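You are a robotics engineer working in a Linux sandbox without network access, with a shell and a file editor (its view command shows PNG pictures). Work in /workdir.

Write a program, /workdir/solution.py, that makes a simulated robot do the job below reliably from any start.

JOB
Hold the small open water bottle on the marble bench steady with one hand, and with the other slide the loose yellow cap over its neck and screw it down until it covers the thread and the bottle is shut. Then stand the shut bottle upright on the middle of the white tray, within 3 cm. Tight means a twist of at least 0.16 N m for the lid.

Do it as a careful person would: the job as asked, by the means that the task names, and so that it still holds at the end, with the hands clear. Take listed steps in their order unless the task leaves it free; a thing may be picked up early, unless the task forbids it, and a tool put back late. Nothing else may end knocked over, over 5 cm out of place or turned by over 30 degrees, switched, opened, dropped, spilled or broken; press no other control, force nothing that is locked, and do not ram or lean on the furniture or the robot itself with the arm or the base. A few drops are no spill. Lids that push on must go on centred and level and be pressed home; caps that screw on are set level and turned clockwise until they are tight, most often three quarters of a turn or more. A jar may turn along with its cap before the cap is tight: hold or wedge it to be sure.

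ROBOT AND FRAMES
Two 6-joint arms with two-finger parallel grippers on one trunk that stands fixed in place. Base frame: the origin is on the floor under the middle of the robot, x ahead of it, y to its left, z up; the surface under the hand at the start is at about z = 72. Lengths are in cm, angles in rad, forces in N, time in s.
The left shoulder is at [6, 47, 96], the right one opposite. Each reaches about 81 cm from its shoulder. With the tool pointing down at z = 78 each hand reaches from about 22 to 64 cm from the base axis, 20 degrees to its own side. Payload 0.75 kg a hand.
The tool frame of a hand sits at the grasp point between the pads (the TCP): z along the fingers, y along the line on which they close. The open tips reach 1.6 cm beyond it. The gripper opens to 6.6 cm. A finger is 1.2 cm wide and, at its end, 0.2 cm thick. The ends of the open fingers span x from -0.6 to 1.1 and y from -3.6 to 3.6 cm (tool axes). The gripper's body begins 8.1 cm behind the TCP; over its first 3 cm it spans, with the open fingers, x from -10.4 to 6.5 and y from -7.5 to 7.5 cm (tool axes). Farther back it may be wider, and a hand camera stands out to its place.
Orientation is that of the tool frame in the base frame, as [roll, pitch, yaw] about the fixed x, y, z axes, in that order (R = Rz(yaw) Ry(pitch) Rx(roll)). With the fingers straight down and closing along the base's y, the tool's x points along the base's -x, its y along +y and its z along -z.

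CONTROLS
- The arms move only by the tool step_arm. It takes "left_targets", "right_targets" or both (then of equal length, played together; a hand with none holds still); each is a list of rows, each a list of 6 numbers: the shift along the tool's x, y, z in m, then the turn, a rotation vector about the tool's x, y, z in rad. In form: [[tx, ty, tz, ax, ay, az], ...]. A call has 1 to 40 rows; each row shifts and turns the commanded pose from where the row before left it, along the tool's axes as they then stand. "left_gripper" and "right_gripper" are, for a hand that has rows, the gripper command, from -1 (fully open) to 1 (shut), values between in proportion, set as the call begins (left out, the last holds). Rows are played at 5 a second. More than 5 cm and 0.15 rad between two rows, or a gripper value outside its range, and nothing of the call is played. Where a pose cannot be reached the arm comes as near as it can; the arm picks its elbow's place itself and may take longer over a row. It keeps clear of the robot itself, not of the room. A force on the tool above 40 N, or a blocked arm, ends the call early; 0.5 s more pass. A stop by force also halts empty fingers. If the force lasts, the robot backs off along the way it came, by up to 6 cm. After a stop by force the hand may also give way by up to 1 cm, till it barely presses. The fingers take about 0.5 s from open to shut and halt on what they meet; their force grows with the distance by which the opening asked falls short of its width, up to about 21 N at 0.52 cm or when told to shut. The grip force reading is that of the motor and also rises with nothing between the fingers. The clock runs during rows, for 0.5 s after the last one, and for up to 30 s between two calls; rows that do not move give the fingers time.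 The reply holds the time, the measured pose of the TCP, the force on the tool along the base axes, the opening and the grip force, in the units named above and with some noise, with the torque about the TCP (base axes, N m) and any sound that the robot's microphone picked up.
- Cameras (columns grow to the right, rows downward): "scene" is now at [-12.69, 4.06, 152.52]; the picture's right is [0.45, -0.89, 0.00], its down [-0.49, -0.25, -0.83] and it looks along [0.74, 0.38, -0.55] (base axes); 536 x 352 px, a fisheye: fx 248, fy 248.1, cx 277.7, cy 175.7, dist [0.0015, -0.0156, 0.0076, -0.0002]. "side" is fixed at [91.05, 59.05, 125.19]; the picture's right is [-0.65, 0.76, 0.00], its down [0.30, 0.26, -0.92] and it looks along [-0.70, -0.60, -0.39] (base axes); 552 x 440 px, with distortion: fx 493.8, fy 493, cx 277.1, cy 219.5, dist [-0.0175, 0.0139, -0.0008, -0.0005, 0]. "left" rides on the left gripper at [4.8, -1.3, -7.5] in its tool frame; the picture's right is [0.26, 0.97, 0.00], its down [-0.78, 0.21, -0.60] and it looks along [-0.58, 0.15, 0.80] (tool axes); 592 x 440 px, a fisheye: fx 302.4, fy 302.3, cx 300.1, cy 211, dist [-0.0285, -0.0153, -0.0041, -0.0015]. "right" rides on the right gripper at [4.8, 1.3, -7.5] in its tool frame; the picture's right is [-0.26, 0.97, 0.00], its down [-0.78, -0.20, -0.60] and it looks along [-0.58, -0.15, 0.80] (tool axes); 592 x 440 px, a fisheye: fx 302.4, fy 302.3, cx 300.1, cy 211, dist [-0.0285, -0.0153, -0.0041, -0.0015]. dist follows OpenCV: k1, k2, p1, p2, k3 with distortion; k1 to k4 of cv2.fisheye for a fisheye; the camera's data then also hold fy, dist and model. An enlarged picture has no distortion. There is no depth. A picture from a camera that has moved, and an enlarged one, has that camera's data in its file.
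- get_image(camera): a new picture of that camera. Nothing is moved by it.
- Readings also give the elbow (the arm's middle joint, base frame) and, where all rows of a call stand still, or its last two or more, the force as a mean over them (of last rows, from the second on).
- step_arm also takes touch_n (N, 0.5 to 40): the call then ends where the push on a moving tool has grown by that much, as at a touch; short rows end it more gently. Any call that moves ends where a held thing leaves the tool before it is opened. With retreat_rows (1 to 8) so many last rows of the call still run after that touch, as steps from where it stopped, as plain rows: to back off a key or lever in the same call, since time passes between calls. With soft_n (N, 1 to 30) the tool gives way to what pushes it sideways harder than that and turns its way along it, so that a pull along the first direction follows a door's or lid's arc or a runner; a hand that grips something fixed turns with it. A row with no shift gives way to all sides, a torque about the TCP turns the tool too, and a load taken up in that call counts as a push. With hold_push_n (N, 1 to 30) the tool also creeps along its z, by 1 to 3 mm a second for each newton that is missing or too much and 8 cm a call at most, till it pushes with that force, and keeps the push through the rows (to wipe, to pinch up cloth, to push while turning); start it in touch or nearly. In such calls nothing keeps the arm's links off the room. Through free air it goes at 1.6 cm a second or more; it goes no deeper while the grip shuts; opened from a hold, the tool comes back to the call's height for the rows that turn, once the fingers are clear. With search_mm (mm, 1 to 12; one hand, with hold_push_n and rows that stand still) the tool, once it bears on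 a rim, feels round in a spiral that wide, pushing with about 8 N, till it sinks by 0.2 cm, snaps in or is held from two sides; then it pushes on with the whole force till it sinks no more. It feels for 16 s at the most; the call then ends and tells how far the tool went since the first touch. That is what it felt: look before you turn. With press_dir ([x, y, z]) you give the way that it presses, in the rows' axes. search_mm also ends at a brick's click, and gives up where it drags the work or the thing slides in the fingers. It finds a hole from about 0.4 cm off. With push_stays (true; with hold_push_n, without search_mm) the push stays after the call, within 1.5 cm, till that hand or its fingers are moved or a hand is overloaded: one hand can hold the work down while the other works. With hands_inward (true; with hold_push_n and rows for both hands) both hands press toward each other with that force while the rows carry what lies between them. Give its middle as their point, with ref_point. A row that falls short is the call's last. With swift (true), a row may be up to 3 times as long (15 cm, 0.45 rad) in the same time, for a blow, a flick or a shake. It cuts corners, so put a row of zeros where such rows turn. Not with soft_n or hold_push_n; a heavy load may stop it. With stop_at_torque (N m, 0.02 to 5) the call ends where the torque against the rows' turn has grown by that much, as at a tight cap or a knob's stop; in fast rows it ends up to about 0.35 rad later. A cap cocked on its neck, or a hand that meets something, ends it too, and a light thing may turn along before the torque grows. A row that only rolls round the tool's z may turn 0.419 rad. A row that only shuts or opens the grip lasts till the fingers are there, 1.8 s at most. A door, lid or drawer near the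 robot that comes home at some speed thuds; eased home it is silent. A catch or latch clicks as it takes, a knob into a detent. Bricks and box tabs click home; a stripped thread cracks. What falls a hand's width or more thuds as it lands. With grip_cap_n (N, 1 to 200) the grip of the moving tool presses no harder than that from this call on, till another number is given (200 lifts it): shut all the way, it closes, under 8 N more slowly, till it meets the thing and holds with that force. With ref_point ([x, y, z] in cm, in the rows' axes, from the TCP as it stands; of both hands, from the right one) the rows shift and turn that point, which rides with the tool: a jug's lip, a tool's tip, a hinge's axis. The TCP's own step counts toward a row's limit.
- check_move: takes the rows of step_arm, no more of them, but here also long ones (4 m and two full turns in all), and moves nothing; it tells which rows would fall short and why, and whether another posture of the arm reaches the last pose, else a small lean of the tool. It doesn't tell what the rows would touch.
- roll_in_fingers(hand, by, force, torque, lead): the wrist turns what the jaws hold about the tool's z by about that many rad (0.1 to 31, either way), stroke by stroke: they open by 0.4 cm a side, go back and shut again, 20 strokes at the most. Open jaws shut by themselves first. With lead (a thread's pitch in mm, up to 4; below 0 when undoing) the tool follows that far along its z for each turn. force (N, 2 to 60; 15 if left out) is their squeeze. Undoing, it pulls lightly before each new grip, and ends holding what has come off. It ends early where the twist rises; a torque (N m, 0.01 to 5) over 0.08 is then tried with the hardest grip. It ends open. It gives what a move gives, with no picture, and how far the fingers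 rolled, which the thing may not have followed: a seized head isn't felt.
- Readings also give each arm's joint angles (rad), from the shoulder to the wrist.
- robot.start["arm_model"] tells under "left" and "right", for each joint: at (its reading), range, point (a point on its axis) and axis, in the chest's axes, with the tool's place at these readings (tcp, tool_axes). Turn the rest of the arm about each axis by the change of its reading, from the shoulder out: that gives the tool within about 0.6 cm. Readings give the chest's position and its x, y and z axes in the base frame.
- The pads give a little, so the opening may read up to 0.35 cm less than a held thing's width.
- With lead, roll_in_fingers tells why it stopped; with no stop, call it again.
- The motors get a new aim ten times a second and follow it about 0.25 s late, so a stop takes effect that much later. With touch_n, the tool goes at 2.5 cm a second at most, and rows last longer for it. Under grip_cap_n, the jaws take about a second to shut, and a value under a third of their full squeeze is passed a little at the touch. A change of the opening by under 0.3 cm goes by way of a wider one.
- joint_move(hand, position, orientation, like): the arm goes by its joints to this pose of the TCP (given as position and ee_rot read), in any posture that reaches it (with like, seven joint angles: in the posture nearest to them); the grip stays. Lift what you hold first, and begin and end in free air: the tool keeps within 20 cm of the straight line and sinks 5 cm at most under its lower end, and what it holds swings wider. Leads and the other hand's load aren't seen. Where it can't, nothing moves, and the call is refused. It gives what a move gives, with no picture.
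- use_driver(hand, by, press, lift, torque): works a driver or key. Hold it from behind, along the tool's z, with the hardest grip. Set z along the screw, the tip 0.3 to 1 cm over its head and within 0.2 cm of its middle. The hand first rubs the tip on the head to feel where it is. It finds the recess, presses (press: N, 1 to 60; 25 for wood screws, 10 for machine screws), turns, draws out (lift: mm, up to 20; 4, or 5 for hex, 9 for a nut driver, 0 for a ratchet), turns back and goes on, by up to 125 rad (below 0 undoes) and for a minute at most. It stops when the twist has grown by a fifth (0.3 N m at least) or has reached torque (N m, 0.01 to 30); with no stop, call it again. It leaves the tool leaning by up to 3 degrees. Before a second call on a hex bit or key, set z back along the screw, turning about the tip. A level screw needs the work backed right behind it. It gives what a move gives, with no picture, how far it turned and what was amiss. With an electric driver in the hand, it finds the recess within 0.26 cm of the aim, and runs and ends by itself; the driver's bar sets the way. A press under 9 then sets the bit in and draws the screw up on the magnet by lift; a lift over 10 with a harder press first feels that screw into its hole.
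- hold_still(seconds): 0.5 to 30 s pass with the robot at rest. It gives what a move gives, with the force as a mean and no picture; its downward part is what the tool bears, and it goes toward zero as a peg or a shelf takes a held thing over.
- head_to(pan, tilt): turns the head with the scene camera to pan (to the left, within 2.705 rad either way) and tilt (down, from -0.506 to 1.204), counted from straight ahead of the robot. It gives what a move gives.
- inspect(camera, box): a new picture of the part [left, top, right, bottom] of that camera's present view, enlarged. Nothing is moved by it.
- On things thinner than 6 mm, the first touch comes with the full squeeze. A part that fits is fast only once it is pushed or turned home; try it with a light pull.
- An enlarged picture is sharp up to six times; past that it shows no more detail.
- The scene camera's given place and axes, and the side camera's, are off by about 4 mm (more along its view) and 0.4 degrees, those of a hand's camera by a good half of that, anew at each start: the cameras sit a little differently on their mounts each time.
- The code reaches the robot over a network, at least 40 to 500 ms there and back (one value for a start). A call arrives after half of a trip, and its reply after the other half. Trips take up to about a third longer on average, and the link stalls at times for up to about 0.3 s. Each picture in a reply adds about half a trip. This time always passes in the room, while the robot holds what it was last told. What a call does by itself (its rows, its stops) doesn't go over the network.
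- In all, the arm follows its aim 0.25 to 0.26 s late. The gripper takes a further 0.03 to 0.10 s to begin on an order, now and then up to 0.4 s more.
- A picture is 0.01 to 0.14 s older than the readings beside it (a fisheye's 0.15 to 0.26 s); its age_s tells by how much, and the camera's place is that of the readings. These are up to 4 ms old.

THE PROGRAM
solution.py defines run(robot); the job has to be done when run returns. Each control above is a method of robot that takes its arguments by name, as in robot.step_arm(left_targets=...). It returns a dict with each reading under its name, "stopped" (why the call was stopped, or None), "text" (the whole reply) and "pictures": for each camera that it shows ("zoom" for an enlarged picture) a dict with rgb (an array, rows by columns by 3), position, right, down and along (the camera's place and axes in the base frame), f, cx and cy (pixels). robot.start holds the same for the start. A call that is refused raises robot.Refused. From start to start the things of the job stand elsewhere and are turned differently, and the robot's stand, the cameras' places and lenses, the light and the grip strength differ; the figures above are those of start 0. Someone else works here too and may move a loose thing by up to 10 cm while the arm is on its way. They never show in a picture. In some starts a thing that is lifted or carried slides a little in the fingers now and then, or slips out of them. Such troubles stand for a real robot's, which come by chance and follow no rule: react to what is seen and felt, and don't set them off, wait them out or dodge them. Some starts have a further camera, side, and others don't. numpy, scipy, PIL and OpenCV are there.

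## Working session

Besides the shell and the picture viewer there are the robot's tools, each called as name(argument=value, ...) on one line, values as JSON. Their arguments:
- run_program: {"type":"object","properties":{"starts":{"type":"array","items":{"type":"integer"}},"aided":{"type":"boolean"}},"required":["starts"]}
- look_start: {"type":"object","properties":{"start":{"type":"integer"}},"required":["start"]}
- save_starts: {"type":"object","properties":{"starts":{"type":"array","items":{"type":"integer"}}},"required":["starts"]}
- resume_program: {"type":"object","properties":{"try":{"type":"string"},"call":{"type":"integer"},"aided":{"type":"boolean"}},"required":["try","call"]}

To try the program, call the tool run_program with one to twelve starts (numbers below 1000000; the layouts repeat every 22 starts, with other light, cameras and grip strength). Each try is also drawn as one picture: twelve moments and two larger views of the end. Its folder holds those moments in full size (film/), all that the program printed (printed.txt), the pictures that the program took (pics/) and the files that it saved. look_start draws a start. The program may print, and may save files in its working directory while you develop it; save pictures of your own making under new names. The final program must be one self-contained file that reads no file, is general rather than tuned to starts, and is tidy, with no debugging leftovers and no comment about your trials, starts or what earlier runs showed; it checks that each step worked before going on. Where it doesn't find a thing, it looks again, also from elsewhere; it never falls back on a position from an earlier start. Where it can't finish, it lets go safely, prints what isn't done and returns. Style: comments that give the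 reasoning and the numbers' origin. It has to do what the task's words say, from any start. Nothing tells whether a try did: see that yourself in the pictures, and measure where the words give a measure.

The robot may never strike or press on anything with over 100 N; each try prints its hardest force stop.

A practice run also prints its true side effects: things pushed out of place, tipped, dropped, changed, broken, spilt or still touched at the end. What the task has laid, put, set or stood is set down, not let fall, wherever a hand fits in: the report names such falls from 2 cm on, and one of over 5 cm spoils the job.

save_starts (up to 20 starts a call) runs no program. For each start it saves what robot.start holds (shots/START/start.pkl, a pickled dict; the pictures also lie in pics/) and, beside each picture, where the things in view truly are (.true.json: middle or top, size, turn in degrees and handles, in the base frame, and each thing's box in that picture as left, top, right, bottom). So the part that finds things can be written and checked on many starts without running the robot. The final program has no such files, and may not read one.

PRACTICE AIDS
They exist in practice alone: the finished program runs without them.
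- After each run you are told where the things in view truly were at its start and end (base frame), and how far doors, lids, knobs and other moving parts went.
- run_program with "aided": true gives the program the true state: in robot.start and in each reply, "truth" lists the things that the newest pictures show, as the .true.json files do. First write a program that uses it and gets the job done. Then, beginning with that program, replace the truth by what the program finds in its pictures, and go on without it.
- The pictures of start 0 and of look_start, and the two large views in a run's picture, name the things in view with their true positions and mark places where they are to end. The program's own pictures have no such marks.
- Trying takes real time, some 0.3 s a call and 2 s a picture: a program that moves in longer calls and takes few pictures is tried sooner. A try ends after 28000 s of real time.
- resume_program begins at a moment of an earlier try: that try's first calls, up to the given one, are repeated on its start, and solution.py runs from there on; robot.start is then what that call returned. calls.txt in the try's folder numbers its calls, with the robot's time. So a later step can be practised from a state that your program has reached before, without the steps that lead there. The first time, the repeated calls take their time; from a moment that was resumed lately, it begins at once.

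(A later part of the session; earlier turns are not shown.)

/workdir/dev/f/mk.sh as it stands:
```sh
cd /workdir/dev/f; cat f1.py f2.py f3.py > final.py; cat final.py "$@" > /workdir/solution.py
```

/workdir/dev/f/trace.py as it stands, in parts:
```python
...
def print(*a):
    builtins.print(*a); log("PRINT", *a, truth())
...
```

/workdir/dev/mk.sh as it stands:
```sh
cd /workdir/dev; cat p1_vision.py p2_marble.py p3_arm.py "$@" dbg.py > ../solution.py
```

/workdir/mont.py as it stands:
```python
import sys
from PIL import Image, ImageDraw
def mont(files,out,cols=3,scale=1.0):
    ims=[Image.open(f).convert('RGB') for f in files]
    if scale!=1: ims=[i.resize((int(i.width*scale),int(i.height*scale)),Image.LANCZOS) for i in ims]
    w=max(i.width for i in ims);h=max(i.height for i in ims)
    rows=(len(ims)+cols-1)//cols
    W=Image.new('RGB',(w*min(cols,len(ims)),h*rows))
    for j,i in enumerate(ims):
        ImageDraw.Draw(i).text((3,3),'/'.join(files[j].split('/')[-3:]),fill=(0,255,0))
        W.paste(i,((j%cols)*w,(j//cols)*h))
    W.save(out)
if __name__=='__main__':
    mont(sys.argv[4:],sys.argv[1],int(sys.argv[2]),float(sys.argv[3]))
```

```bash
cd /workdir; awk '/FAULT/{f=1} f' runs/033_start0/log.txt | grep -v "look right" | cut -c1-170 | head -48; echo ......; grep -nE "SEARCH|look (left|right)|survey band|PRINT" runs/033_start11/log.txt | cut -c1-190 | tail -28
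```

```text
FAULT after turn_cap
PRINT The cap did not run its thread; it is taken off and set on anew. S[34.7, -6.8, 82.7] 87.0 t0; L[34.7, -6.8, 93.0] 10.0 t0;
> grip_on_neck
#128 [144.7] r [35.36 -6.51 93.88] q6 2.03 Tz 0.06 w 6.6 0.0 S[34.7, -6.8, 82.7] 87.0 t0; L[34.7, -6.8, 93.0] 11.0 t0;
#129 [146.1] r [35.29 -6.5  93.61] q6 2.70 Tz 0.03 w 6.6 0.1 S[34.7, -6.8, 82.7] 87.0 t0; L[34.7, -6.8, 93.0] 11.0 t0;
#132 [147.7] r [35.07 -6.3  94.  ] q6 2.70 Tz -0.01 w 6.6 0.0 S[34.7, -6.8, 82.7] 87.0 t0; L[34.7, -6.8, 93.0] 11.0 t0;
#133 [148.8] r [35.25 -6.4  94.78] q6 2.70 Tz -0.02 w 6.6 0.1 S[34.7, -6.8, 82.7] 87.0 t0; L[34.7, -6.8, 93.0] 11.0 t0;
#134 [150.0] r [35.29 -6.32 94.7 ] q6 2.69 Tz 0.01 w 6.6 0.1 S[34.7, -6.8, 82.7] 87.0 t0; L[34.7, -6.8, 93.0] 11.0 t0;
#136 [151.3] r [35.35 -6.32 94.45] q6 2.69 Tz 0.0 w 6.6 0.0 S[34.7, -6.8, 82.7] 87.0 t0; L[34.7, -6.8, 93.0] 11.0 t0;
#137 [153.2] r [35.38 -6.33 94.44] q6 2.69 Tz 0.02 w 3.09 20.9 S[34.6, -6.8, 82.7] 87.0 t0; L[34.6, -6.8, 93.0] 11.0 t0;
#138 [158.0] r [35.37 -6.34 94.59] q6 0.01 Tz -0.11 w 3.09 20.6 S[34.7, -6.8, 82.7] 87.0 t0; L[34.7, -6.8, 93.2] 164.0 t0;
#139 [162.7] r [35.29 -6.42 94.61] q6 -2.70 Tz -0.07 w 3.09 20.8 S[34.6, -6.9, 82.7] 87.0 t0; L[34.6, -6.9, 93.3] -39.0 t1;
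> set_cap_on
#140 [163.9] r [35.25 -6.48 97.47] q6 -2.70 Tz -0.06 w 3.09 20.6 S[34.6, -6.9, 82.7] 87.0 t0; L[34.5, -6.9, 96.2] -39.0 t0;
> line_up
#141 [165.1] r [35.4  -6.27 97.75] q6 -2.71 Tz -0.05 w 3.09 21.0 S[34.6, -6.9, 82.7] 87.0 t0; L[34.7, -6.7, 96.5] -38.0 t0;
> sight
< sight [35.39 -6.34 96.43]
#144 [167.4] r [35.41 -6.56 95.93] q6 -2.71 Tz 0.07 w 3.09 21.0 S[34.6, -6.8, 82.7] 87.0 t0; L[34.6, -6.9, 94.8] -38.0 t0;
> sight
< sight [35.28 -6.46 94.73]
#147 [168.8] r [35.3  -6.61 95.47] q6 -2.71 Tz 0.05 w 3.09 21.4 S[34.7, -6.8, 82.7] 87.0 t0; L[34.5, -6.9, 94.3] -38.0 t1;
> sight
< sight [35.18 -6.5  94.29]
< line_up [35.34 -6.55 94.48]
#150 [171.0] r [35.43 -6.49 95.  ] q6 -2.70 Tz 0.0 w 3.09 21.0 S[34.7, -6.8, 82.7] 88.0 t1; L[34.6, -6.8, 93.9] -38.0 t2;
#151 [172.4] r [35.4  -6.49 95.  ] q6 -2.70 Tz 0.02 w 3.09 21.3 S[34.7, -6.8, 82.7] 88.0 t1; L[34.6, -6.8, 93.9] -39.0 t3;
#152 [173.6] r [35.32 -6.49 96.93] q6 -2.70 Tz -0.08 w 3.06 21.0 S[34.7, -6.8, 82.7] 87.0 t0; L[34.5, -6.8, 95.8] -39.0 t2;
> line_up
#153 [174.7] r [34.93 -6.5  96.82] q6 -2.69 Tz 0.05 w 3.06 21.4 S[34.7, -6.8, 82.7] 87.0 t0; L[34.1, -6.8, 95.7] -39.0 t2;
> sight
< sight [34.75 -6.4  95.72]
#156 [176.9] r [35.27 -6.59 95.99] q6 -2.70 Tz -0.05 w 3.06 20.9 S[34.7, -6.8, 82.7] 87.0 t0; L[34.5, -6.9, 94.8] -39.0 t2;
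> sight
< sight [35.15 -6.46 94.82]
#159 [178.3] r [35.23 -6.51 95.5 ] q6 -2.70 Tz -0.01 w 3.06 21.0 S[34.7, -6.8, 82.7] 87.0 t0; L[34.5, -6.8, 94.3] -38.0 t2;
> sight
< sight [35.06 -6.42 94.23]
#162 [179.7] r [35.33 -6.52 95.43] q6 -2.70 Tz -0.05 w 3.06 21.1 S[34.7, -6.8, 82.7] 87.0 t0; L[34.6, -6.8, 94.2] -39.0 t2;
> sight
< sight [35.22 -6.43 94.22]
< line_up [35.32 -6.51 94.5 ]
#165 [182.0] r [35.45 -6.52 94.49] q6 -2.71 Tz -0.03 w 3.06 20.7 S[34.7, -6.8, 82.7] 87.0 t0; L[34.7, -6.8, 93.3] -39.0 t0;
#166 [183.4] r [35.45 -6.51 94.48] q6 -2.70 Tz 0.03 w 3.06 20.8 S[34.7, -6.8, 82.7] 87.0 t0; L[34.7, -6.8, 93.3] -39.0 t0;
> grip_on_neck
#167 [185.1] r [35.33 -6.65 93.87] q6 -2.70 Tz 0.03 w 6.56 0.1 S[34.7, -6.8, 82.7] 87.0 t0; L[34.7, -6.8, 93.3] -39.0 t0;
#168 [186.1] r [35.31 -6.65 93.82] q6 -2.70 Tz 0.02 w 6.56 0.2 S[34.7, -6.8, 82.7] 87.0 t0; L[34.7, -6.8, 93.3] -39.0 t0;
#171 [187.8] r [35.13 -6.58 94.08] q6 -2.69 Tz 0.0 w 6.56 0.0 S[34.7, -6.8, 82.7] 87.0 t0; L[34.7, -6.8, 93.3] -39.0 t0;
......
38:   look right True [-0.22  0.77  0.28] [-0.6  -1.45  1.09]
42:   look right True [-0.27  0.87  0.25] [-0.52 -1.42  1.3 ]
44:   look right True [-0.28  0.93  0.21] [-0.49 -1.37  1.44]
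48:   look right True [-0.27  0.91  0.24] [-0.52 -1.38  1.4 ]
52:   look right True [-0.27  0.92  0.22] [-0.53 -1.38  1.34]
56:   look right True [-0.25  0.91  0.22] [-0.57 -1.38  1.35]
60:   look right True [-0.31  0.92  0.23] [-0.48 -1.44  1.31]
64:   look right True [-0.32  0.9   0.25] [-0.41 -1.4   1.37]
77:SEARCH tray (array([47.5, 16. , 73.9]), np.float64(0.0))
79:   look right True [-0.02  0.52  0.22] [-0.62 -1.57  0.78]
82:   look left True [-0.16  0.55  0.52] [ 0.71 -1.71  0.34]
84:SEARCH bottle (array([37.98, -6.69, 91.85]), False)
85:SEARCH cap [ 44.16 -19.38  72.65]
86:< survey band [37.98 -6.69 91.85] cap [ 44.16 -19.38  72.65] tray (array([47.5, 16. , 73.9]), np.float64(0.0)) capped False unfit -1.8136978148582692 S[37.8, -7.4, 82.6] 146.0 t0; L[44.0,
91:   look left True [-0.98  0.11  0.28] [-0.41 -0.62 -1.18]
112:   look right True [0.08 0.72 0.19] [-0.72 -1.15  1.23]
114:   look right True [0.03 0.77 0.11] [-0.64 -1.    1.54]
116:   look right True [-0.    0.74  0.1 ] [-0.59 -0.96  1.63]
126:   look right True [-0.01  0.88  0.35] [-0.41 -1.33  0.63]
145:   look right True [-0.03  0.91  0.4 ] [-0.38 -1.33  0.66]
161:   look right True [-0.    0.9   0.36] [-0.42 -1.31  0.65]
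175:   look right True [0.14 0.73 0.19] [-0.68 -1.55  0.79]
234:SEARCH tray (array([47.5, 16.5, 73.9]), np.float64(0.0))
236:   look right True [-0.02  0.56  0.22] [-0.61 -1.57  0.77]
239:   look left True [-0.15  0.52  0.53] [ 0.76 -1.72  0.32]
241:SEARCH bottle (array([47.19, 15.54, 92.25]), np.True_)
242:< survey band [47.19 15.54 92.25] cap [ 44.22 -19.41  72.65] tray (array([47.5, 16.5, 73.9]), np.float64(0.0)) capped True unfit 21.386318272415878 S[47.0, 14.7, 83.0] 168.0 t0; L[47.0, 
243:PRINT Done: the bottle is shut and stands on the middle of the tray. S[47.0, 14.7, 83.0] 168.0 t0; L[47.0, 14.7, 93.4] 8.0 t0;
```

```bash
cd /workdir; awk '/faked mid/{f=1} f' runs/033_start5/log.txt | grep -vE "look (right|left)|check_bottle" | cut -c1-165 | awk '/> grip_on_neck/{g=1} g' | head -50; grep SEARCH runs/033_start8/log.txt runs/033_start2/log.txt | cut -c1-150
```

```text
> grip_on_neck
#120 [196.3] r [31.64 -5.74 97.2 ] q6 1.10 Tz 0.04 w 6.59 0.0 S[32.1, -5.6, 82.7] -34.0 t0; L[32.2, -5.6, 93.2] 135.0 t0;
#121 [200.0] r [31.6  -5.68 97.14] q6 -2.69 Tz -0.02 w 6.59 0.1 S[32.1, -5.6, 82.7] -34.0 t1; L[32.2, -5.6, 93.2] 135.0 t1;
#124 [203.6] r [31.91 -6.08 94.41] q6 -2.71 Tz -0.03 w 6.59 0.0 S[32.1, -5.6, 82.7] -34.0 t1; L[32.2, -5.7, 93.2] 135.0 t1;
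#125 [205.2] r [32.04 -6.35 94.34] q6 -2.72 Tz 0.02 w 6.59 0.1 S[32.1, -5.6, 82.7] -34.0 t1; L[32.2, -5.7, 93.2] 135.0 t1;
#126 [206.8] r [32.12 -6.2  94.52] q6 -2.71 Tz 0.04 w 6.59 0.0 S[32.1, -5.6, 82.7] -34.0 t1; L[32.2, -5.7, 93.2] 135.0 t1;
#128 [209.6] r [32.12 -6.19 94.59] q6 -2.71 Tz -0.01 w 3.02 33.2 S[32.1, -5.6, 82.7] -33.0 t0; L[32.2, -5.7, 93.2] 135.0 t0;
#129 [211.3] r [32.19 -6.13 94.55] q6 -2.71 Tz 0.0 w 3.02 33.1 S[32.1, -5.6, 82.7] -33.0 t1; L[32.2, -5.6, 93.2] 135.0 t0;
> turn_cap
#130 [214.5] r [32.19 -6.23 94.46] q6 -1.53 Tz 0.02 w 3.02 33.1 S[32.1, -5.6, 82.7] -33.0 t1; L[32.2, -5.6, 93.1] 68.0 t1;
#131 [218.1] r [32.11 -6.22 94.38] q6 -0.37 Tz 0.33 w 3.02 33.0 S[32.1, -5.6, 82.7] -33.0 t1; L[32.2, -5.6, 93.0] 2.0 t1;
   >> stopped in row 4 (right hand): the torque grew by the amount asked; the commanded pose is now the measured one
#132 [219.6] r [32.02 -6.15 94.35] q6 -0.20 Tz -0.35 w 3.02 33.2 S[32.1, -5.5, 82.7] -35.0 t0; L[32.2, -5.5, 93.0] 3.0 t0;
< turn_cap False
PRINT The cap did not run its thread; it is taken off and set on anew. S[32.1, -5.5, 82.7] -35.0 t0; L[32.2, -5.5, 93.0] 3.0 t0;
> grip_on_neck
#133 [221.8] r [32.07 -6.17 94.36] q6 -0.23 Tz -0.04 w 6.59 0.1 S[32.1, -5.5, 82.7] -35.0 t0; L[32.2, -5.5, 93.0] 3.0 t0;
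#134 [224.9] r [32.02 -6.16 94.37] q6 2.69 Tz 0.04 w 6.59 0.1 S[32.1, -5.5, 82.7] -35.0 t0; L[32.2, -5.5, 93.0] 3.0 t0;
#137 [228.1] r [32.19 -5.94 94.25] q6 2.69 Tz -0.04 w 6.59 0.1 S[32.1, -5.5, 82.7] -35.0 t0; L[32.2, -5.5, 93.0] 3.0 t0;
#138 [229.7] r [32.18 -5.93 94.3 ] q6 2.69 Tz 0.02 w 6.59 0.1 S[32.1, -5.6, 82.7] -35.0 t0; L[32.2, -5.5, 93.0] 3.0 t0;
#139 [231.2] r [32.23 -5.96 94.41] q6 2.69 Tz -0.03 w 6.59 0.0 S[32.1, -5.6, 82.7] -35.0 t0; L[32.2, -5.5, 93.0] 3.0 t0;
#141 [233.4] r [32.19 -6.   94.51] q6 2.69 Tz 0.05 w 6.59 0.1 S[32.1, -5.6, 82.7] -35.0 t0; L[32.2, -5.5, 93.0] 3.0 t0;
#142 [235.8] r [32.15 -6.01 94.59] q6 2.69 Tz -0.03 w 3.06 32.9 S[32.2, -5.6, 82.7] -35.0 t0; L[32.2, -5.5, 93.1] 3.0 t0;
#143 [241.0] r [32.13 -5.99 94.75] q6 0.00 Tz -0.08 w 3.06 32.7 S[32.2, -5.5, 82.7] -35.0 t1; L[32.2, -5.4, 93.2] 157.0 t1;
#144 [246.3] r [32.26 -5.99 95.1 ] q6 -2.70 Tz 0.0 w 3.06 33.5 S[32.3, -5.5, 82.7] -35.0 t0; L[32.3, -5.5, 93.6] -48.0 t1;
> set_cap_on
#145 [247.8] r [32.29 -6.06 97.56] q6 -2.70 Tz 0.05 w 3.06 33.4 S[32.3, -5.5, 82.7] -35.0 t0; L[32.3, -5.6, 96.0] -48.0 t1;
> line_up
#146 [249.4] r [31.75 -6.13 97.84] q6 -2.69 Tz 0.05 w 3.06 32.9 S[32.3, -5.5, 82.7] -35.0 t0; L[31.8, -5.6, 96.3] -48.0 t1;
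> sight
< sight [31.59 -6.3  96.18]
#149 [253.3] r [31.99 -6.18 96.62] q6 -2.69 Tz -0.08 w 3.06 33.1 S[32.3, -5.5, 82.7] -35.0 t0; L[32.1, -5.6, 95.0] -48.0 t1;
> sight
< sight [31.89 -6.31 94.79]
#152 [256.3] r [32.03 -6.15 96.05] q6 -2.70 Tz -0.03 w 3.06 33.2 S[32.3, -5.5, 82.7] -35.0 t0; L[32.1, -5.6, 94.4] -48.0 t0;
> sight
< sight [31.96 -6.31 94.2 ]
#155 [259.2] r [32.07 -5.97 96.01] q6 -2.69 Tz 0.05 w 3.06 32.8 S[32.3, -5.5, 82.7] -35.0 t0; L[32.2, -5.4, 94.4] -48.0 t1;
> sight
< sight [32.   -6.09 94.23]
#158 [262.2] r [32.17 -6.08 96.03] q6 -2.70 Tz -0.04 w 3.06 33.3 S[32.3, -5.5, 82.7] -35.0 t0; L[32.3, -5.5, 94.4] -48.0 t1;
> sight
< sight [32.07 -6.2  94.22]
< line_up [32.09 -6.05 95.09]
#161 [266.0] r [32.22 -6.09 94.91] q6 -2.69 Tz -0.01 w 3.06 33.2 S[32.3, -5.5, 82.7] -35.0 t0; L[32.3, -5.5, 93.3] -48.0 t0;
#162 [267.7] r [32.24 -6.05 94.91] q6 -2.69 Tz 0.05 w 3.06 33.4 S[32.3, -5.5, 82.7] -35.0 t0; L[32.3, -5.5, 93.3] -48.0 t0;
> grip_on_neck
#163 [269.9] r [32.03 -5.96 94.5 ] q6 -2.69 Tz 0.03 w 6.59 0.1 S[32.3, -5.5, 82.7] -35.0 t0; L[32.3, -5.5, 93.3] -48.0 t0;
#164 [271.2] r [32.02 -5.92 94.39] q6 -2.70 Tz -0.02 w 6.59 0.1 S[32.3, -5.5, 82.7] -35.0 t0; L[32.3, -5.5, 93.3] -48.0 t0;
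#167 [274.4] r [31.95 -6.2  93.96] q6 -2.70 Tz 0.0 w 6.59 0.0 S[32.3, -5.5, 82.7] -35.0 t0; L[32.3, -5.5, 93.3] -48.0 t0;
runs/033_start8/log.txt:SEARCH tray (array([40.5, 18.5, 73.9]), np.float64(0.5235987755982988))
runs/033_start8/log.txt:SEARCH bottle (array([ 35.17, -18.54,  91.85]), False)
runs/033_start8/log.txt:SEARCH cap [ 44.46 -19.61  72.65]
runs/033_start8/log.txt:SEARCH tray (array([40. , 19. , 73.9]), np.float64(0.5759586531581288))
runs/033_start8/log.txt:SEARCH bottle (array([ 34.61, -18.97,  91.85]), False)
runs/033_start8/log.txt:SEARCH cap [ 44.22 -19.54  72.65]
runs/033_start8/log.txt:SEARCH tray (array([40.5, 18.5, 73.9]), np.float64(0.5235987755982988))
runs/033_start8/log.txt:SEARCH bottle (array([ 31.19, -13.98,  91.85]), False)
runs/033_start8/log.txt:SEARCH cap [ 44.17 -19.49  72.65]
runs/033_start8/log.txt:SEARCH tray (array([40. , 19. , 73.9]), np.float64(0.5759586531581288))
runs/033_start8/log.txt:SEARCH bottle (array([40.45, 19.95, 92.25]), np.True_)
runs/033_start2/log.txt:SEARCH tray (array([37. , 21.5, 73.9]), np.float64(0.9948376736367679))
runs/033_start2/log.txt:SEARCH bottle (array([ 53.98, -11.36,  91.85]), False)
runs/033_start2/log.txt:SEARCH cap [ 38.53 -20.26  72.65]
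runs/033_start2/log.txt:SEARCH tray (array([37. , 21.5, 73.9]), np.float64(0.9948376736367679))
runs/033_start2/log.txt:SEARCH bottle (array([37.43, -6.27, 91.85]), np.False_)
runs/033_start2/log.txt:SEARCH cap [ 38.5  -20.23  72.65]
runs/033_start2/log.txt:SEARCH tray (array([37. , 21.5, 73.9]), np.float64(0.9948376736367679))
runs/033_start2/log.txt:SEARCH bottle (array([38.01, 21.04, 92.25]), np.True_)
```

```bash
cd /workdir; sh dev/f/mk.sh; cmp solution.py dev/f/final.py && grep -c truth solution.py
```

```text
0
```

run_program(starts=[1000,1001,1002,1003,1004,1005,1006,1007,1008,1009,1010,1011])

```text
start 1000: the program ran to its end; ended at 198 s after 146 calls; force stops 0; side effects: none; picture: runs/034_start1000/film.png
truly, at the start (base frame, cm): still water bottle middle [47.7, -4.2, 82.6], turned 54.0 degrees; white tray middle [40.5, 34.1, 72.9], turned 20.0 degrees; lid middle [39.0, -20.0, 72.6], turned -90.0 degrees; flask lid middle [72.5, -0.9, 101.2], turned -87.0 degrees
truly, at the end (base frame, cm): still water bottle middle [40.9, 34.7, 83.0], turned 77.0 degrees; white tray middle [40.5, 34.1, 72.9], turned 20.0 degrees; lid middle [40.9, 34.7, 93.4], turned 19.0 degrees
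Done: the bottle is shut and stands on the middle of the tray.

start 1001: the program ran to its end; ended at 186 s after 135 calls; force stops 0; side effects: none; picture: runs/034_start1001/film.png
truly, at the start (base frame, cm): still water bottle middle [41.7, -10.2, 82.6], turned 141.0 degrees; white tray middle [47.3, 15.4, 72.9], turned 1.0 degrees; lid middle [44.0, -20.0, 72.6], turned -90.0 degrees
truly, at the end (base frame, cm): still water bottle middle [47.3, 15.2, 83.0], turned 167.0 degrees; white tray middle [47.3, 15.4, 72.9], turned 1.0 degrees; lid middle [47.3, 15.2, 93.4], turned 12.0 degrees
truly, parts that move: top chest drawer slides from 0 (shut) to 343 (open) mm: 0 at the start, 0 to 0 on the way, 0 at the end; left low cupboard door turns from 0 (shut) to 108 (open) degrees: 0 at the start, 0 to 0 on the way, 0 at the end
Done: the bottle is shut and stands on the middle of the tray.

start 1002: the program ran to its end; ended at 200 s after 137 calls; force stops 0; side effects: none; picture: runs/034_start1002/film.png
truly, at the start (base frame, cm): still water bottle middle [39.3, -10.0, 82.6], turned 106.0 degrees; white tray middle [43.1, 12.7, 72.9], turned 111.0 degrees; lid middle [39.0, -20.0, 72.6], turned -90.0 degrees; flask lid middle [72.5, -0.9, 101.2], turned -87.0 degrees
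truly, at the end (base frame, cm): still water bottle middle [43.9, 12.7, 83.0], turned 152.0 degrees; white tray middle [43.1, 12.7, 72.9], turned 111.0 degrees; lid middle [43.9, 12.7, 93.4], turned 42.0 degrees
Done: the bottle is shut and stands on the middle of the tray.

start 1003: the program ran to its end; ended at 210 s after 146 calls; force stops 0; side effects: none; picture: runs/034_start1003/film.png
truly, at the start (base frame, cm): still water bottle middle [56.5, -10.8, 82.6], turned -90.0 degrees; white tray middle [33.2, 16.0, 72.9], turned -79.0 degrees; lid middle [39.0, -25.0, 72.6], turned -90.0 degrees
truly, at the end (base frame, cm): still water bottle middle [34.1, 16.4, 83.0], turned -90.0 degrees; white tray middle [33.2, 16.0, 72.9], turned -79.0 degrees; lid middle [34.1, 16.4, 93.4], turned -12.0 degrees
Done: the bottle is shut and stands on the middle of the tray.

start 1004: the program ran to its end; ended at 297 s after 203 calls; force stops 0; side effects: none; picture: runs/034_start1004/film.png
truly, at the start (base frame, cm): still water bottle middle [51.1, -7.0, 82.6], turned 1.0 degrees; white tray middle [34.6, 16.5, 72.9], turned -46.0 degrees; lid middle [39.0, -15.0, 72.6], turned -90.0 degrees; flask lid middle [72.5, 4.1, 101.2], turned -87.0 degrees
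truly, at the end (base frame, cm): still water bottle middle [34.9, 17.7, 83.0], turned 53.0 degrees; white tray middle [34.6, 16.5, 72.9], turned -46.0 degrees; lid middle [34.9, 17.7, 93.4], turned 18.0 degrees
Letting go and looking again: the bottle has slipped from the fingers.
Done: the bottle is shut and stands on the middle of the tray.

start 1005: the program ran to its end; ended at 201 s after 132 calls; force stops 0; side effects: none; picture: runs/034_start1005/film.png
truly, at the start (base frame, cm): still water bottle middle [40.4, -8.8, 82.6], turned -38.0 degrees; white tray middle [42.2, 18.0, 72.9], turned -24.0 degrees; lid middle [39.0, -20.0, 72.6], turned -90.0 degrees; flask lid middle [72.5, -0.9, 101.2], turned -87.0 degrees
truly, at the end (base frame, cm): still water bottle middle [42.6, 17.6, 83.0], turned -8.0 degrees; white tray middle [42.2, 18.0, 72.9], turned -24.0 degrees; lid middle [42.6, 17.6, 93.4], turned 17.0 degrees
Letting go and looking again: the bottle has slipped from the fingers.
Done: the bottle is shut and stands on the middle of the tray.

start 1006: the program ran to its end; ended at 194 s after 141 calls; force stops 0; side effects: none; picture: runs/034_start1006/film.png
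truly, at the start (base frame, cm): still water bottle middle [35.2, -12.2, 82.6], turned 30.0 degrees; white tray middle [41.9, 13.0, 72.9], turned 72.0 degrees; lid middle [39.0, -20.0, 72.6], turned -90.0 degrees; flask lid middle [72.5, -0.9, 101.2], turned -87.0 degrees
truly, at the end (base frame, cm): still water bottle middle [42.3, 12.9, 83.0], turned 59.0 degrees; white tray middle [41.9, 13.0, 72.9], turned 72.0 degrees; lid middle [42.3, 12.9, 93.4], turned 28.0 degrees
Done: the bottle is shut and stands on the middle of the tray.

start 1007: the program ran to its end; ended at 248 s after 140 calls; force stops 0; side effects: none; picture: runs/034_start1007/film.png
truly, at the start (base frame, cm): still water bottle middle [51.8, -14.9, 82.6], turned -43.0 degrees; white tray middle [46.7, 12.7, 72.9], turned 66.0 degrees; lid middle [44.0, -25.0, 72.6], turned -90.0 degrees
truly, at the end (base frame, cm): still water bottle middle [46.5, 12.2, 83.0], turned -14.0 degrees; white tray middle [46.7, 12.7, 72.9], turned 66.0 degrees; lid middle [46.5, 12.2, 93.4], turned 3.0 degrees
truly, parts that move: top chest drawer slides from 0 (shut) to 343 (open) mm: 0 at the start, 0 to 0 on the way, 0 at the end; left low cupboard door turns from 0 (shut) to 108 (open) degrees: 0 at the start, 0 to 0 on the way, 0 at the end
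Done: the bottle is shut and stands on the middle of the tray.

start 1008: the program ran to its end; ended at 206 s after 147 calls; force stops 0; side effects: none; picture: runs/034_start1008/film.png
truly, at the start (base frame, cm): still water bottle middle [26.4, -16.4, 82.6], turned -117.0 degrees; white tray middle [34.1, 8.4, 72.9], turned 165.0 degrees; lid middle [39.0, -20.0, 72.6], turned -90.0 degrees; flask lid middle [72.5, -0.9, 101.2], turned -87.0 degrees
truly, at the end (base frame, cm): still water bottle middle [33.6, 9.6, 83.0], turned -93.0 degrees; white tray middle [34.1, 8.4, 72.9], turned 165.0 degrees; lid middle [33.6, 9.6, 93.4], turned 18.0 degrees
Done: the bottle is shut and stands on the middle of the tray.

start 1009: the program ran to its end; ended at 255 s after 145 calls; force stops 0; side effects: none; picture: runs/034_start1009/film.png
truly, at the start (base frame, cm): still water bottle middle [49.7, -10.1, 82.6], turned -68.0 degrees; white tray middle [35.5, 23.2, 72.9], turned 60.0 degrees; lid middle [39.0, -25.0, 72.6], turned -90.0 degrees
truly, at the end (base frame, cm): still water bottle middle [35.8, 22.6, 83.0], turned -65.0 degrees; white tray middle [35.5, 23.2, 72.9], turned 60.0 degrees; lid middle [35.8, 22.6, 93.4], turned -14.0 degrees
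Done: the bottle is shut and stands on the middle of the tray.

start 1010: the program ran to its end; ended at 255 s after 152 calls; force stops 0; side effects: none; picture: runs/034_start1010/film.png
truly, at the start (base frame, cm): still water bottle middle [32.1, -10.4, 82.6], turned -167.0 degrees; white tray middle [40.7, 28.4, 72.9], turned 5.0 degrees; lid middle [39.0, -15.0, 72.6], turned -90.0 degrees; flask lid middle [72.5, 4.1, 101.2], turned -87.0 degrees; steel flask middle [72.6, 2.6, 86.6], turned -87.0 degrees
truly, at the end (base frame, cm): still water bottle middle [40.0, 29.2, 83.0], turned -118.0 degrees; white tray middle [40.7, 28.4, 72.9], turned 5.0 degrees; lid middle [40.0, 29.2, 93.4], turned 43.0 degrees
Done: the bottle is shut and stands on the middle of the tray.

start 1011: the program ran to its end; ended at 245 s after 177 calls; force stops 0; side effects: none; picture: runs/034_start1011/film.png
truly, at the start (base frame, cm): still water bottle middle [39.2, -9.1, 82.6], turned -125.0 degrees; white tray middle [34.1, 17.5, 72.9], turned 155.0 degrees; lid middle [39.0, -20.0, 72.6], turned -90.0 degrees
truly, at the end (base frame, cm): still water bottle middle [34.5, 18.2, 83.0], turned -131.0 degrees; white tray middle [34.1, 17.5, 72.9], turned 155.0 degrees; lid middle [34.5, 18.2, 93.4], turned -6.0 degrees
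Done: the bottle is shut and stands on the middle of the tray.
```

View /workdir/runs/034_start1004/film.png

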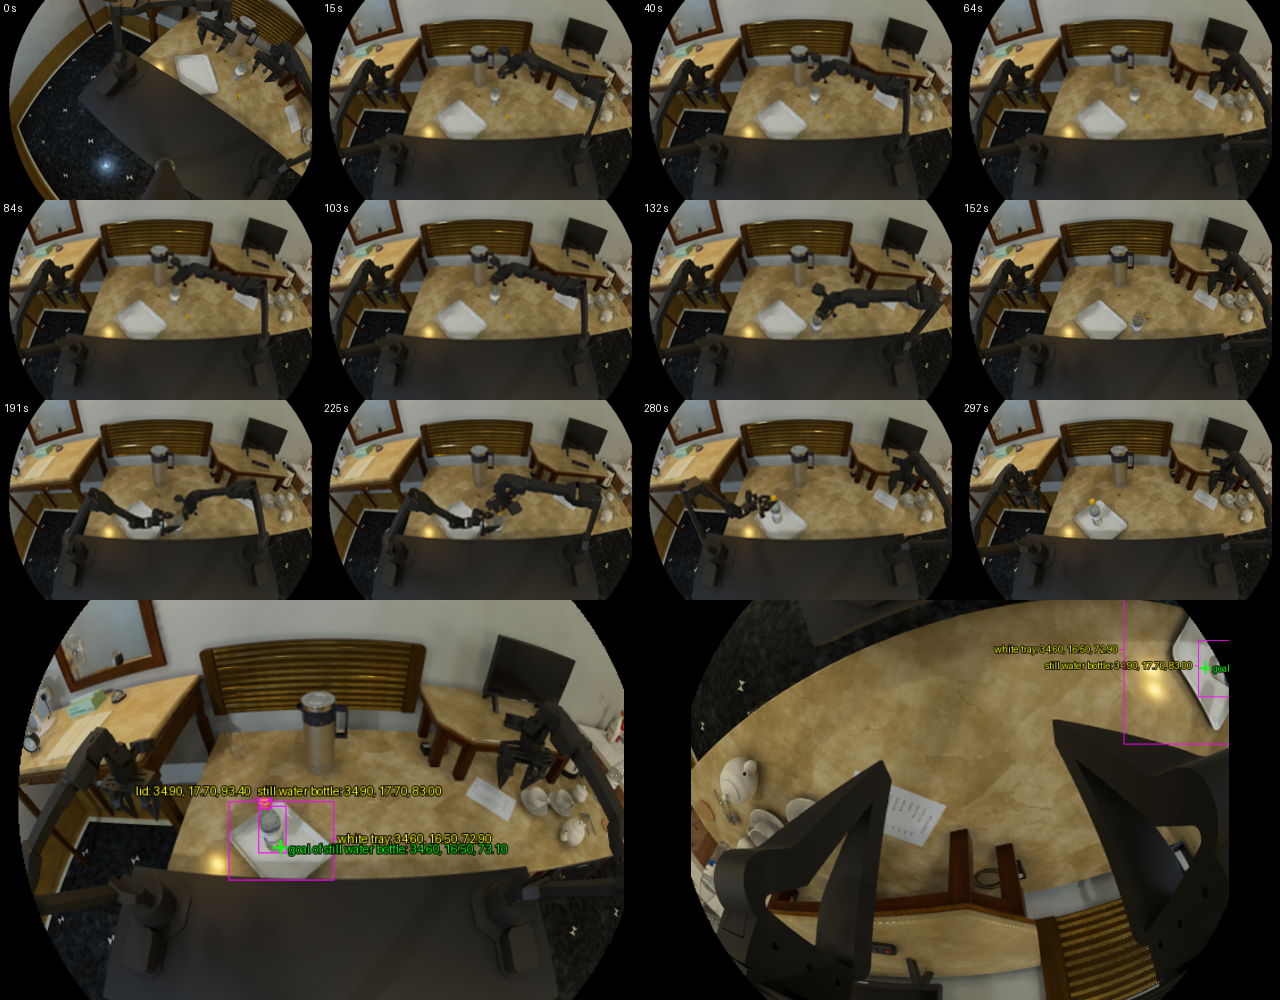

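```bash
cd /workdir; ls runs/034_start1004 runs/034_start1004/film; ls runs/034_start1004/pics | tail -6; python3 - <<'E'
import math
R={1000:(40.9,34.7,40.5,34.1),1001:(47.3,15.2,47.3,15.4),1002:(43.9,12.7,43.1,12.7),1003:(34.1,16.4,33.2,16.0),1004:(34.9,17.7,34.6,16.5),1005:(42.6,17.6,42.2,18.0),1006:(42.3,12.9,41.9,13.0),1007:(46.5,12.2,46.7,12.7),1008:(33.6,9.6,34.1,8.4),1009:(35.8,22.6,35.5,23.2),1010:(40.0,29.2,40.7,28.4),1011:(34.5,18.2,34.1,17.5)}
print({k:round(math.hypot(a-c,b-d),1) for k,(a,b,c,d) in R.items()})
E
```

```text
runs/034_start1004:
calls.txt
film
film.png
pics
printed.txt
solution.py

runs/034_start1004/film:
00_0s.png
01_15s.png
02_40s.png
03_64s.png
04_84s.png
05_103s.png
06_132s.png
07_152s.png
08_191s.png
09_225s.png
10_280s.png
11_297s.png
234_zoom.json
234_zoom.png
235_zoom.json
235_zoom.png
236_zoom.json
236_zoom.png
{1000: 0.7, 1001: 0.2, 1002: 0.8, 1003: 1.0, 1004: 1.2, 1005: 0.6, 1006: 0.4, 1007: 0.5, 1008: 1.3, 1009: 0.7, 1010: 1.1, 1011: 0.8}
```

run_program(starts=[1012,1013,1014,1015,1016,1017,1018,1019,1020,1021,2022,2023])

```text
start 1012: the program ran to its end; ended at 195 s after 148 calls; force stops 0; side effects: none; picture: runs/035_start1012/film.png
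truly, at the start (base frame, cm): still water bottle middle [36.8, -11.2, 82.6], turned 81.0 degrees; white tray middle [41.6, 23.5, 72.9], turned 94.0 degrees; lid middle [39.0, -20.0, 72.6], turned -90.0 degrees; flask lid middle [72.5, -0.9, 101.2], turned -87.0 degrees
truly, at the end (base frame, cm): still water bottle middle [40.6, 24.4, 83.0], turned 105.0 degrees; white tray middle [41.6, 23.5, 72.9], turned 94.0 degrees; lid middle [40.6, 24.4, 93.4], turned 7.0 degrees
Done: the bottle is shut and stands on the middle of the tray.

start 1013: the program ran to its end; ended at 228 s after 163 calls; force stops 0; side effects: none; picture: runs/035_start1013/film.png
truly, at the start (base frame, cm): still water bottle middle [52.4, -7.5, 82.6], turned -152.0 degrees; white tray middle [47.2, 25.3, 72.9], turned 90.0 degrees; lid middle [39.0, -20.0, 72.6], turned -90.0 degrees; flask lid middle [72.5, -0.9, 101.2], turned -87.0 degrees; steel flask middle [72.6, -2.5, 86.6], turned -87.0 degrees
truly, at the end (base frame, cm): still water bottle middle [46.6, 25.2, 83.0], turned -115.0 degrees; white tray middle [47.2, 25.3, 72.9], turned 90.0 degrees; lid middle [46.6, 25.2, 93.4], turned 38.0 degrees
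Done: the bottle is shut and stands on the middle of the tray.

start 1014: the program ran to its end; ended at 232 s after 171 calls; force stops 0; side effects: none; picture: runs/035_start1014/film.png
truly, at the start (base frame, cm): still water bottle middle [54.1, -11.1, 82.6], turned 97.0 degrees; white tray middle [37.4, 21.8, 72.9], turned -122.0 degrees; lid middle [39.0, -20.0, 72.6], turned -90.0 degrees; flask lid middle [72.5, -0.9, 101.2], turned -87.0 degrees; steel flask middle [72.6, -2.4, 86.6], turned -87.0 degrees
truly, at the end (base frame, cm): still water bottle middle [38.1, 22.1, 83.0], turned 109.0 degrees; white tray middle [37.4, 21.8, 72.9], turned -123.0 degrees; lid middle [38.1, 22.1, 93.4], turned 1.0 degrees
Done: the bottle is shut and stands on the middle of the tray.

start 1015: the program ran to its end; ended at 148 s after 115 calls; force stops 0; side effects: none; picture: runs/035_start1015/film.png
truly, at the start (base frame, cm): still water bottle middle [33.4, -5.2, 82.6], turned 165.0 degrees; white tray middle [37.4, 16.8, 72.9], turned 10.0 degrees; lid middle [39.0, -20.0, 72.6], turned -90.0 degrees; flask lid middle [72.5, -0.9, 101.2], turned -87.0 degrees
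truly, at the end (base frame, cm): still water bottle middle [37.1, 18.3, 83.0], turned -178.0 degrees; white tray middle [37.4, 16.8, 72.9], turned 10.0 degrees; lid middle [37.1, 18.3, 93.4], turned 7.0 degrees
Done: the bottle is shut and stands on the middle of the tray.

start 1016: the program ran to its end; ended at 200 s after 140 calls; force stops 0; side effects: none; picture: runs/035_start1016/film.png
truly, at the start (base frame, cm): still water bottle middle [39.9, -3.2, 82.6], turned 169.0 degrees; white tray middle [43.1, 24.1, 72.9], turned -140.0 degrees; lid middle [39.0, -20.0, 72.6], turned -90.0 degrees; flask lid middle [72.5, -0.9, 101.2], turned -87.0 degrees
truly, at the end (base frame, cm): still water bottle middle [43.0, 23.7, 83.0], turned -167.0 degrees; white tray middle [43.1, 24.1, 72.9], turned -140.0 degrees; lid middle [43.0, 23.7, 93.4], turned 10.0 degrees
Done: the bottle is shut and stands on the middle of the tray.

start 1017: the program ran to its end; ended at 159 s after 109 calls; force stops 0; side effects: none; picture: runs/035_start1017/film.png
truly, at the start (base frame, cm): still water bottle middle [31.8, -5.5, 82.6], turned -34.0 degrees; white tray middle [40.3, 22.3, 72.9], turned 30.0 degrees; lid middle [39.0, -20.0, 72.6], turned -90.0 degrees; flask lid middle [72.5, -0.9, 101.2], turned -87.0 degrees
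truly, at the end (base frame, cm): still water bottle middle [41.0, 23.9, 83.0], turned -16.0 degrees; white tray middle [40.3, 22.3, 72.9], turned 30.0 degrees; lid middle [41.0, 23.9, 93.4], turned 7.0 degrees
Done: the bottle is shut and stands on the middle of the tray.

start 1018: the program ran to its end; ended at 189 s after 106 calls; force stops 0; side effects: none; picture: runs/035_start1018/film.png
truly, at the start (base frame, cm): still water bottle middle [41.7, -12.6, 82.6], turned 176.0 degrees; white tray middle [35.8, 11.0, 72.9], turned -120.0 degrees; lid middle [39.0, -25.0, 72.6], turned -90.0 degrees; flask lid middle [72.5, -5.9, 101.2], turned -87.0 degrees
truly, at the end (base frame, cm): still water bottle middle [36.3, 11.1, 83.0], turned 172.0 degrees; white tray middle [35.8, 11.0, 72.9], turned -120.0 degrees; lid middle [36.3, 11.1, 93.4], turned 1.0 degrees
Done: the bottle is shut and stands on the middle of the tray.

start 1019: the program ran to its end; ended at 160 s after 111 calls; force stops 0; side effects: none; picture: runs/035_start1019/film.png
truly, at the start (base frame, cm): still water bottle middle [41.1, -9.4, 82.6], turned -122.0 degrees; white tray middle [44.9, 16.5, 72.9], turned -127.0 degrees; lid middle [39.0, -25.0, 72.6], turned -90.0 degrees; flask lid middle [72.5, -5.9, 101.2], turned -87.0 degrees; steel flask middle [72.6, -7.5, 86.6], turned -87.0 degrees
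truly, at the end (base frame, cm): still water bottle middle [45.7, 16.4, 83.0], turned -102.0 degrees; white tray middle [44.9, 16.5, 72.9], turned -127.0 degrees; lid middle [45.7, 16.4, 93.4], turned 8.0 degrees
Done: the bottle is shut and stands on the middle of the tray.

start 1020: the program ran to its end; ended at 198 s after 152 calls; force stops 0; side effects: none; picture: runs/035_start1020/film.png
truly, at the start (base frame, cm): still water bottle middle [34.8, -19.0, 82.6], turned 133.0 degrees; white tray middle [40.3, 19.2, 72.9], turned -147.0 degrees; lid middle [44.0, -20.0, 72.6], turned -90.0 degrees
truly, at the end (base frame, cm): still water bottle middle [39.6, 20.0, 83.0], turned 171.0 degrees; white tray middle [40.3, 19.2, 72.9], turned -147.0 degrees; lid middle [39.6, 20.0, 93.4], turned 15.0 degrees
truly, parts that move: top chest drawer slides from 0 (shut) to 343 (open) mm: 0 at the start, 0 to 0 on the way, 0 at the end; left low cupboard door turns from 0 (shut) to 108 (open) degrees: 0 at the start, 0 to 0 on the way, 0 at the end
Done: the bottle is shut and stands on the middle of the tray.

start 1021: the program ran to its end; ended at 149 s after 103 calls; force stops 0; side effects: none; picture: runs/035_start1021/film.png
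truly, at the start (base frame, cm): still water bottle middle [41.4, -7.4, 82.6], turned 119.0 degrees; white tray middle [39.8, 16.4, 72.9], turned 98.0 degrees; lid middle [39.0, -25.0, 72.6], turned -90.0 degrees; flask lid middle [72.5, -5.9, 101.2], turned -87.0 degrees
truly, at the end (base frame, cm): still water bottle middle [39.8, 16.3, 83.0], turned 130.0 degrees; white tray middle [39.8, 16.4, 72.9], turned 98.0 degrees; lid middle [39.8, 16.3, 93.4], turned -2.0 degrees
Done: the bottle is shut and stands on the middle of the tray.

start 2022: the program ran to its end; ended at 292 s after 183 calls; force stops 0; side effects: none; picture: runs/035_start2022/film.png
truly, at the start (base frame, cm): still water bottle middle [32.1, -10.4, 82.6], turned -167.0 degrees; white tray middle [40.7, 28.4, 72.9], turned 5.0 degrees; lid middle [39.0, -15.0, 72.6], turned -90.0 degrees; flask lid middle [72.5, 4.1, 101.2], turned -87.0 degrees; steel flask middle [72.6, 2.5, 86.6], turned -87.0 degrees
truly, at the end (base frame, cm): still water bottle middle [40.5, 28.8, 83.0], turned -129.0 degrees; white tray middle [40.7, 28.4, 72.9], turned 5.0 degrees; lid middle [40.5, 28.8, 93.4], turned 19.0 degrees
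Letting go and looking again: the bottle is not where it was.
Done: the bottle is shut and stands on the middle of the tray.

start 2023: the program ran to its end; ended at 224 s after 146 calls; force stops 0; side effects: none; picture: runs/035_start2023/film.png
truly, at the start (base frame, cm): still water bottle middle [39.2, -9.1, 82.6], turned -125.0 degrees; white tray middle [34.1, 17.5, 72.9], turned 155.0 degrees; lid middle [39.0, -20.0, 72.6], turned -90.0 degrees
truly, at the end (base frame, cm): still water bottle middle [35.5, 18.1, 83.0], turned -124.0 degrees; white tray middle [34.1, 17.5, 72.9], turned 155.0 degrees; lid middle [35.5, 18.1, 93.4], turned -1.0 degrees
Done: the bottle is shut and stands on the middle of the tray.
```

```bash
cd /workdir; awk '{printf "%s:%s:%s ", $1,$2,substr($4,1,4)}' runs/035_start2022/calls.txt | cut -c1-2200; echo; ls runs/035_start2022/pics/*.png | xargs -n1 basename | tr '\n' ' ' | cut -c1-1500
```

```text
1:3.5:step 2:7.7:step 3:9.4:head 4:9.6:get_ 5:10.0:insp 6:10.5:insp 7:11.2:insp 8:14.2:step 9:14.4:get_ 10:18.1:step 11:21.7:step 12:21.9:get_ 13:23.1:insp 14:25.4:step 15:25.7:get_ 16:28.4:step 17:28.7:get_ 18:31.0:step 19:32.4:step 20:34.5:step 21:34.8:get_ 22:37.2:step 23:37.4:get_ 24:40.0:step 25:42.2:step 26:42.5:get_ 27:45.0:step 28:46.9:step 29:47.4:get_ 30:49.7:step 31:49.9:get_ 32:52.3:step 33:52.6:get_ 34:54.9:step 35:55.2:get_ 36:57.7:step 37:59.6:step 38:61.6:step 39:61.9:get_ 40:64.3:step 41:68.5:step 42:69.7:head 43:70.0:get_ 44:70.4:insp 45:70.8:insp 46:71.5:insp 47:74.5:step 48:74.8:get_ 49:78.5:step 50:82.1:step 51:82.4:get_ 52:83.4:insp 53:85.8:step 54:86.0:get_ 55:88.9:step 56:89.1:get_ 57:92.2:step 58:92.5:get_ 59:94.8:step 60:95.1:get_ 61:97.2:step 62:97.4:get_ 63:99.9:step 64:100.2:get_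 65:102.6:step 66:102.9:get_ 67:105.2:step 68:105.4:get_ 69:107.7:step 70:109.4:step 71:111.2:step 72:113.0:step 73:114.8:step 74:117.0:step 75:119.4:step 76:123.6:step 77:124.9:head 78:125.2:get_ 79:125.6:insp 80:126.0:insp 81:126.7:insp 82:130.9:join 83:131.2:insp 84:133.7:step 85:134.0:get_ 86:135.0:insp 87:137.3:step 88:137.6:get_ 89:138.4:insp 90:140.3:step 91:140.6:get_ 92:141.3:insp 93:143.1:step 94:143.5:get_ 95:145.4:step 96:146.8:step 97:148.2:step 98:148.4:get_ 99:150.4:step 100:151.8:step 101:154.4:step 102:156.4:step 103:156.6:insp 104:160.6:step 105:163.0:step 106:163.3:get_ 107:166.3:step 108:166.5:get_ 109:168.9:step 110:169.1:get_ 111:171.2:step 112:172.6:step 113:174.0:step 114:175.4:step 115:177.6:step 116:180.4:step 117:182.8:step 118:183.0:get_ 119:184.1:insp 120:186.3:step 121:186.7:get_ 122:187.1:insp 123:188.8:step 124:189.1:get_ 125:189.5:insp 126:192.0:step 127:193.6:step 128:195.1:step 129:197.2:step 130:200.3:step 131:200.6:get_ 132:201.3:get_ 133:203.0:step 134:204.4:step 135:205.8:step 136:206.0:get_ 137:207.6:step 138:209.7:step 139:211.3:step 140:214.3:step 141:217.4:step 142:220.4:step 143:222.0:step 144:223.6:step 145:225.2:step 146:226.8:step 147:228.3:step 148:229.7:step 149:231.1:step 150:232.4:step 151:234.4:step 152:236.2:step 153:238.2:step 154:242.6:step 155:244.6:step 156:247.2:step 157:247.5:get_ 158:249.6:step 159:2

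000_left.png 000_right.png 000_scene.png 000_side.png 005_scene.png 006_zoom.png 007_zoom.png 008_zoom.png 010_right.png 014_right.png 015_zoom.png 018_right.png 021_right.png 026_right.png 028_right.png 032_right.png 036_right.png 038_right.png 041_right.png 043_right.png 048_right.png 054_scene.png 055_zoom.png 056_zoom.png 057_zoom.png 059_right.png 063_right.png 064_zoom.png 067_right.png 069_right.png 072_right.png 074_right.png 076_right.png 079_right.png 082_right.png 084_right.png 097_scene.png 098_zoom.png 099_zoom.png 100_zoom.png 102_zoom.png 105_left.png 106_zoom.png 108_left.png 109_zoom.png 111_left.png 112_zoom.png 115_left.png 119_left.png 125_zoom.png 129_right.png 131_right.png 133_right.png 143_right.png 144_zoom.png 146_right.png 147_zoom.png 149_right.png 150_zoom.png 157_right.png 158_right.png 163_right.png 187_left.png 197_zoom.png 198_zoom.png 200_zoom.png 201_zoom.png 213_scene.png 214_zoom.png 215_zoom.png 216_zoom.png 
```

View /workdir/runs/035_start2022/film.png

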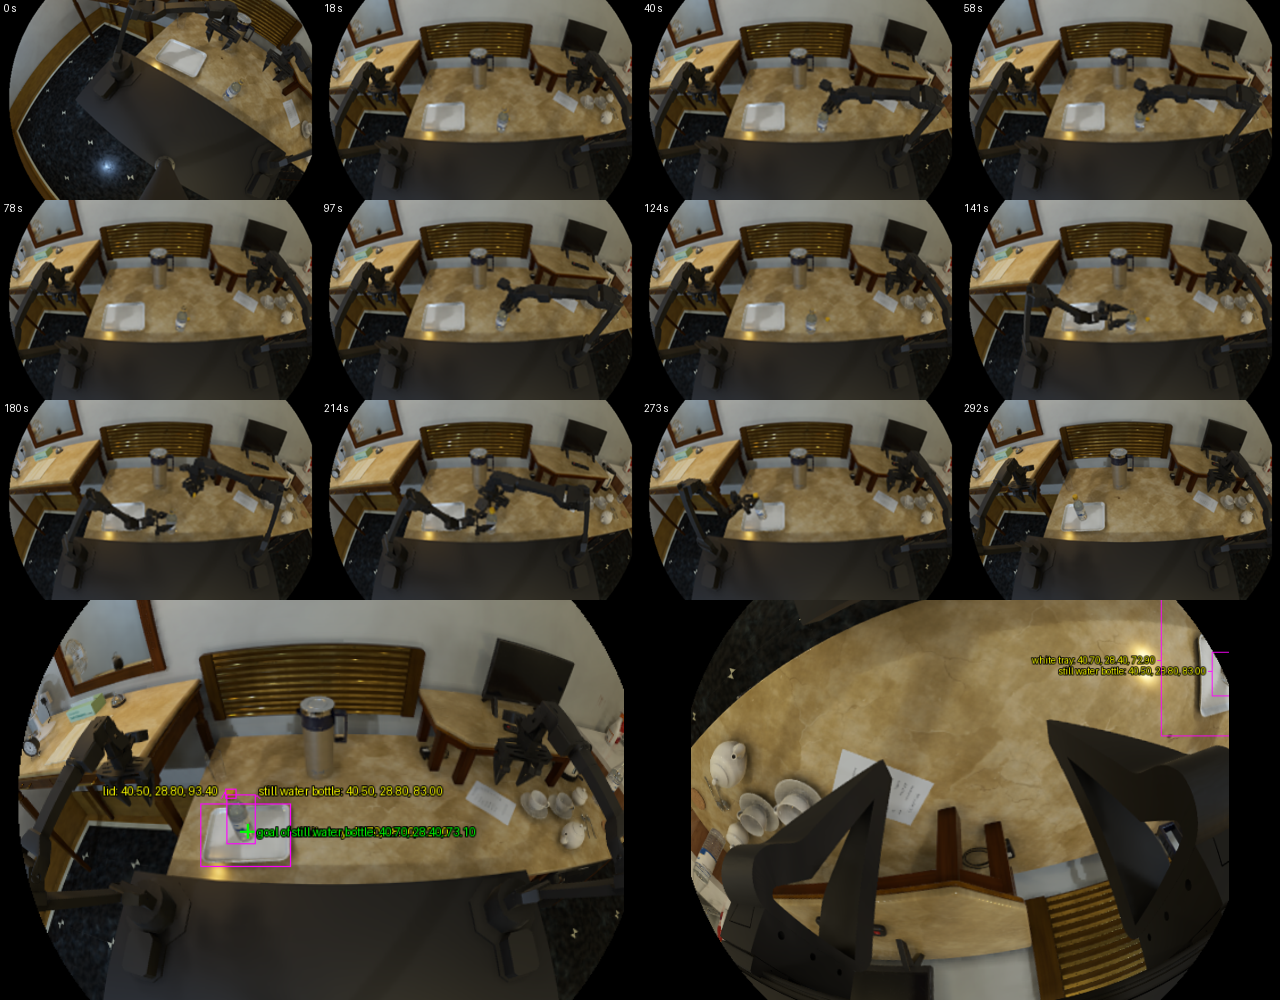

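```bash
cd /workdir; P=runs/035_start2022/pics; python3 mont.py /tmp/m.png 3 0.8 $P/026_right.png $P/028_right.png $P/036_right.png $P/041_right.png $P/043_right.png $P/048_right.png
```

```text
(no output)
```

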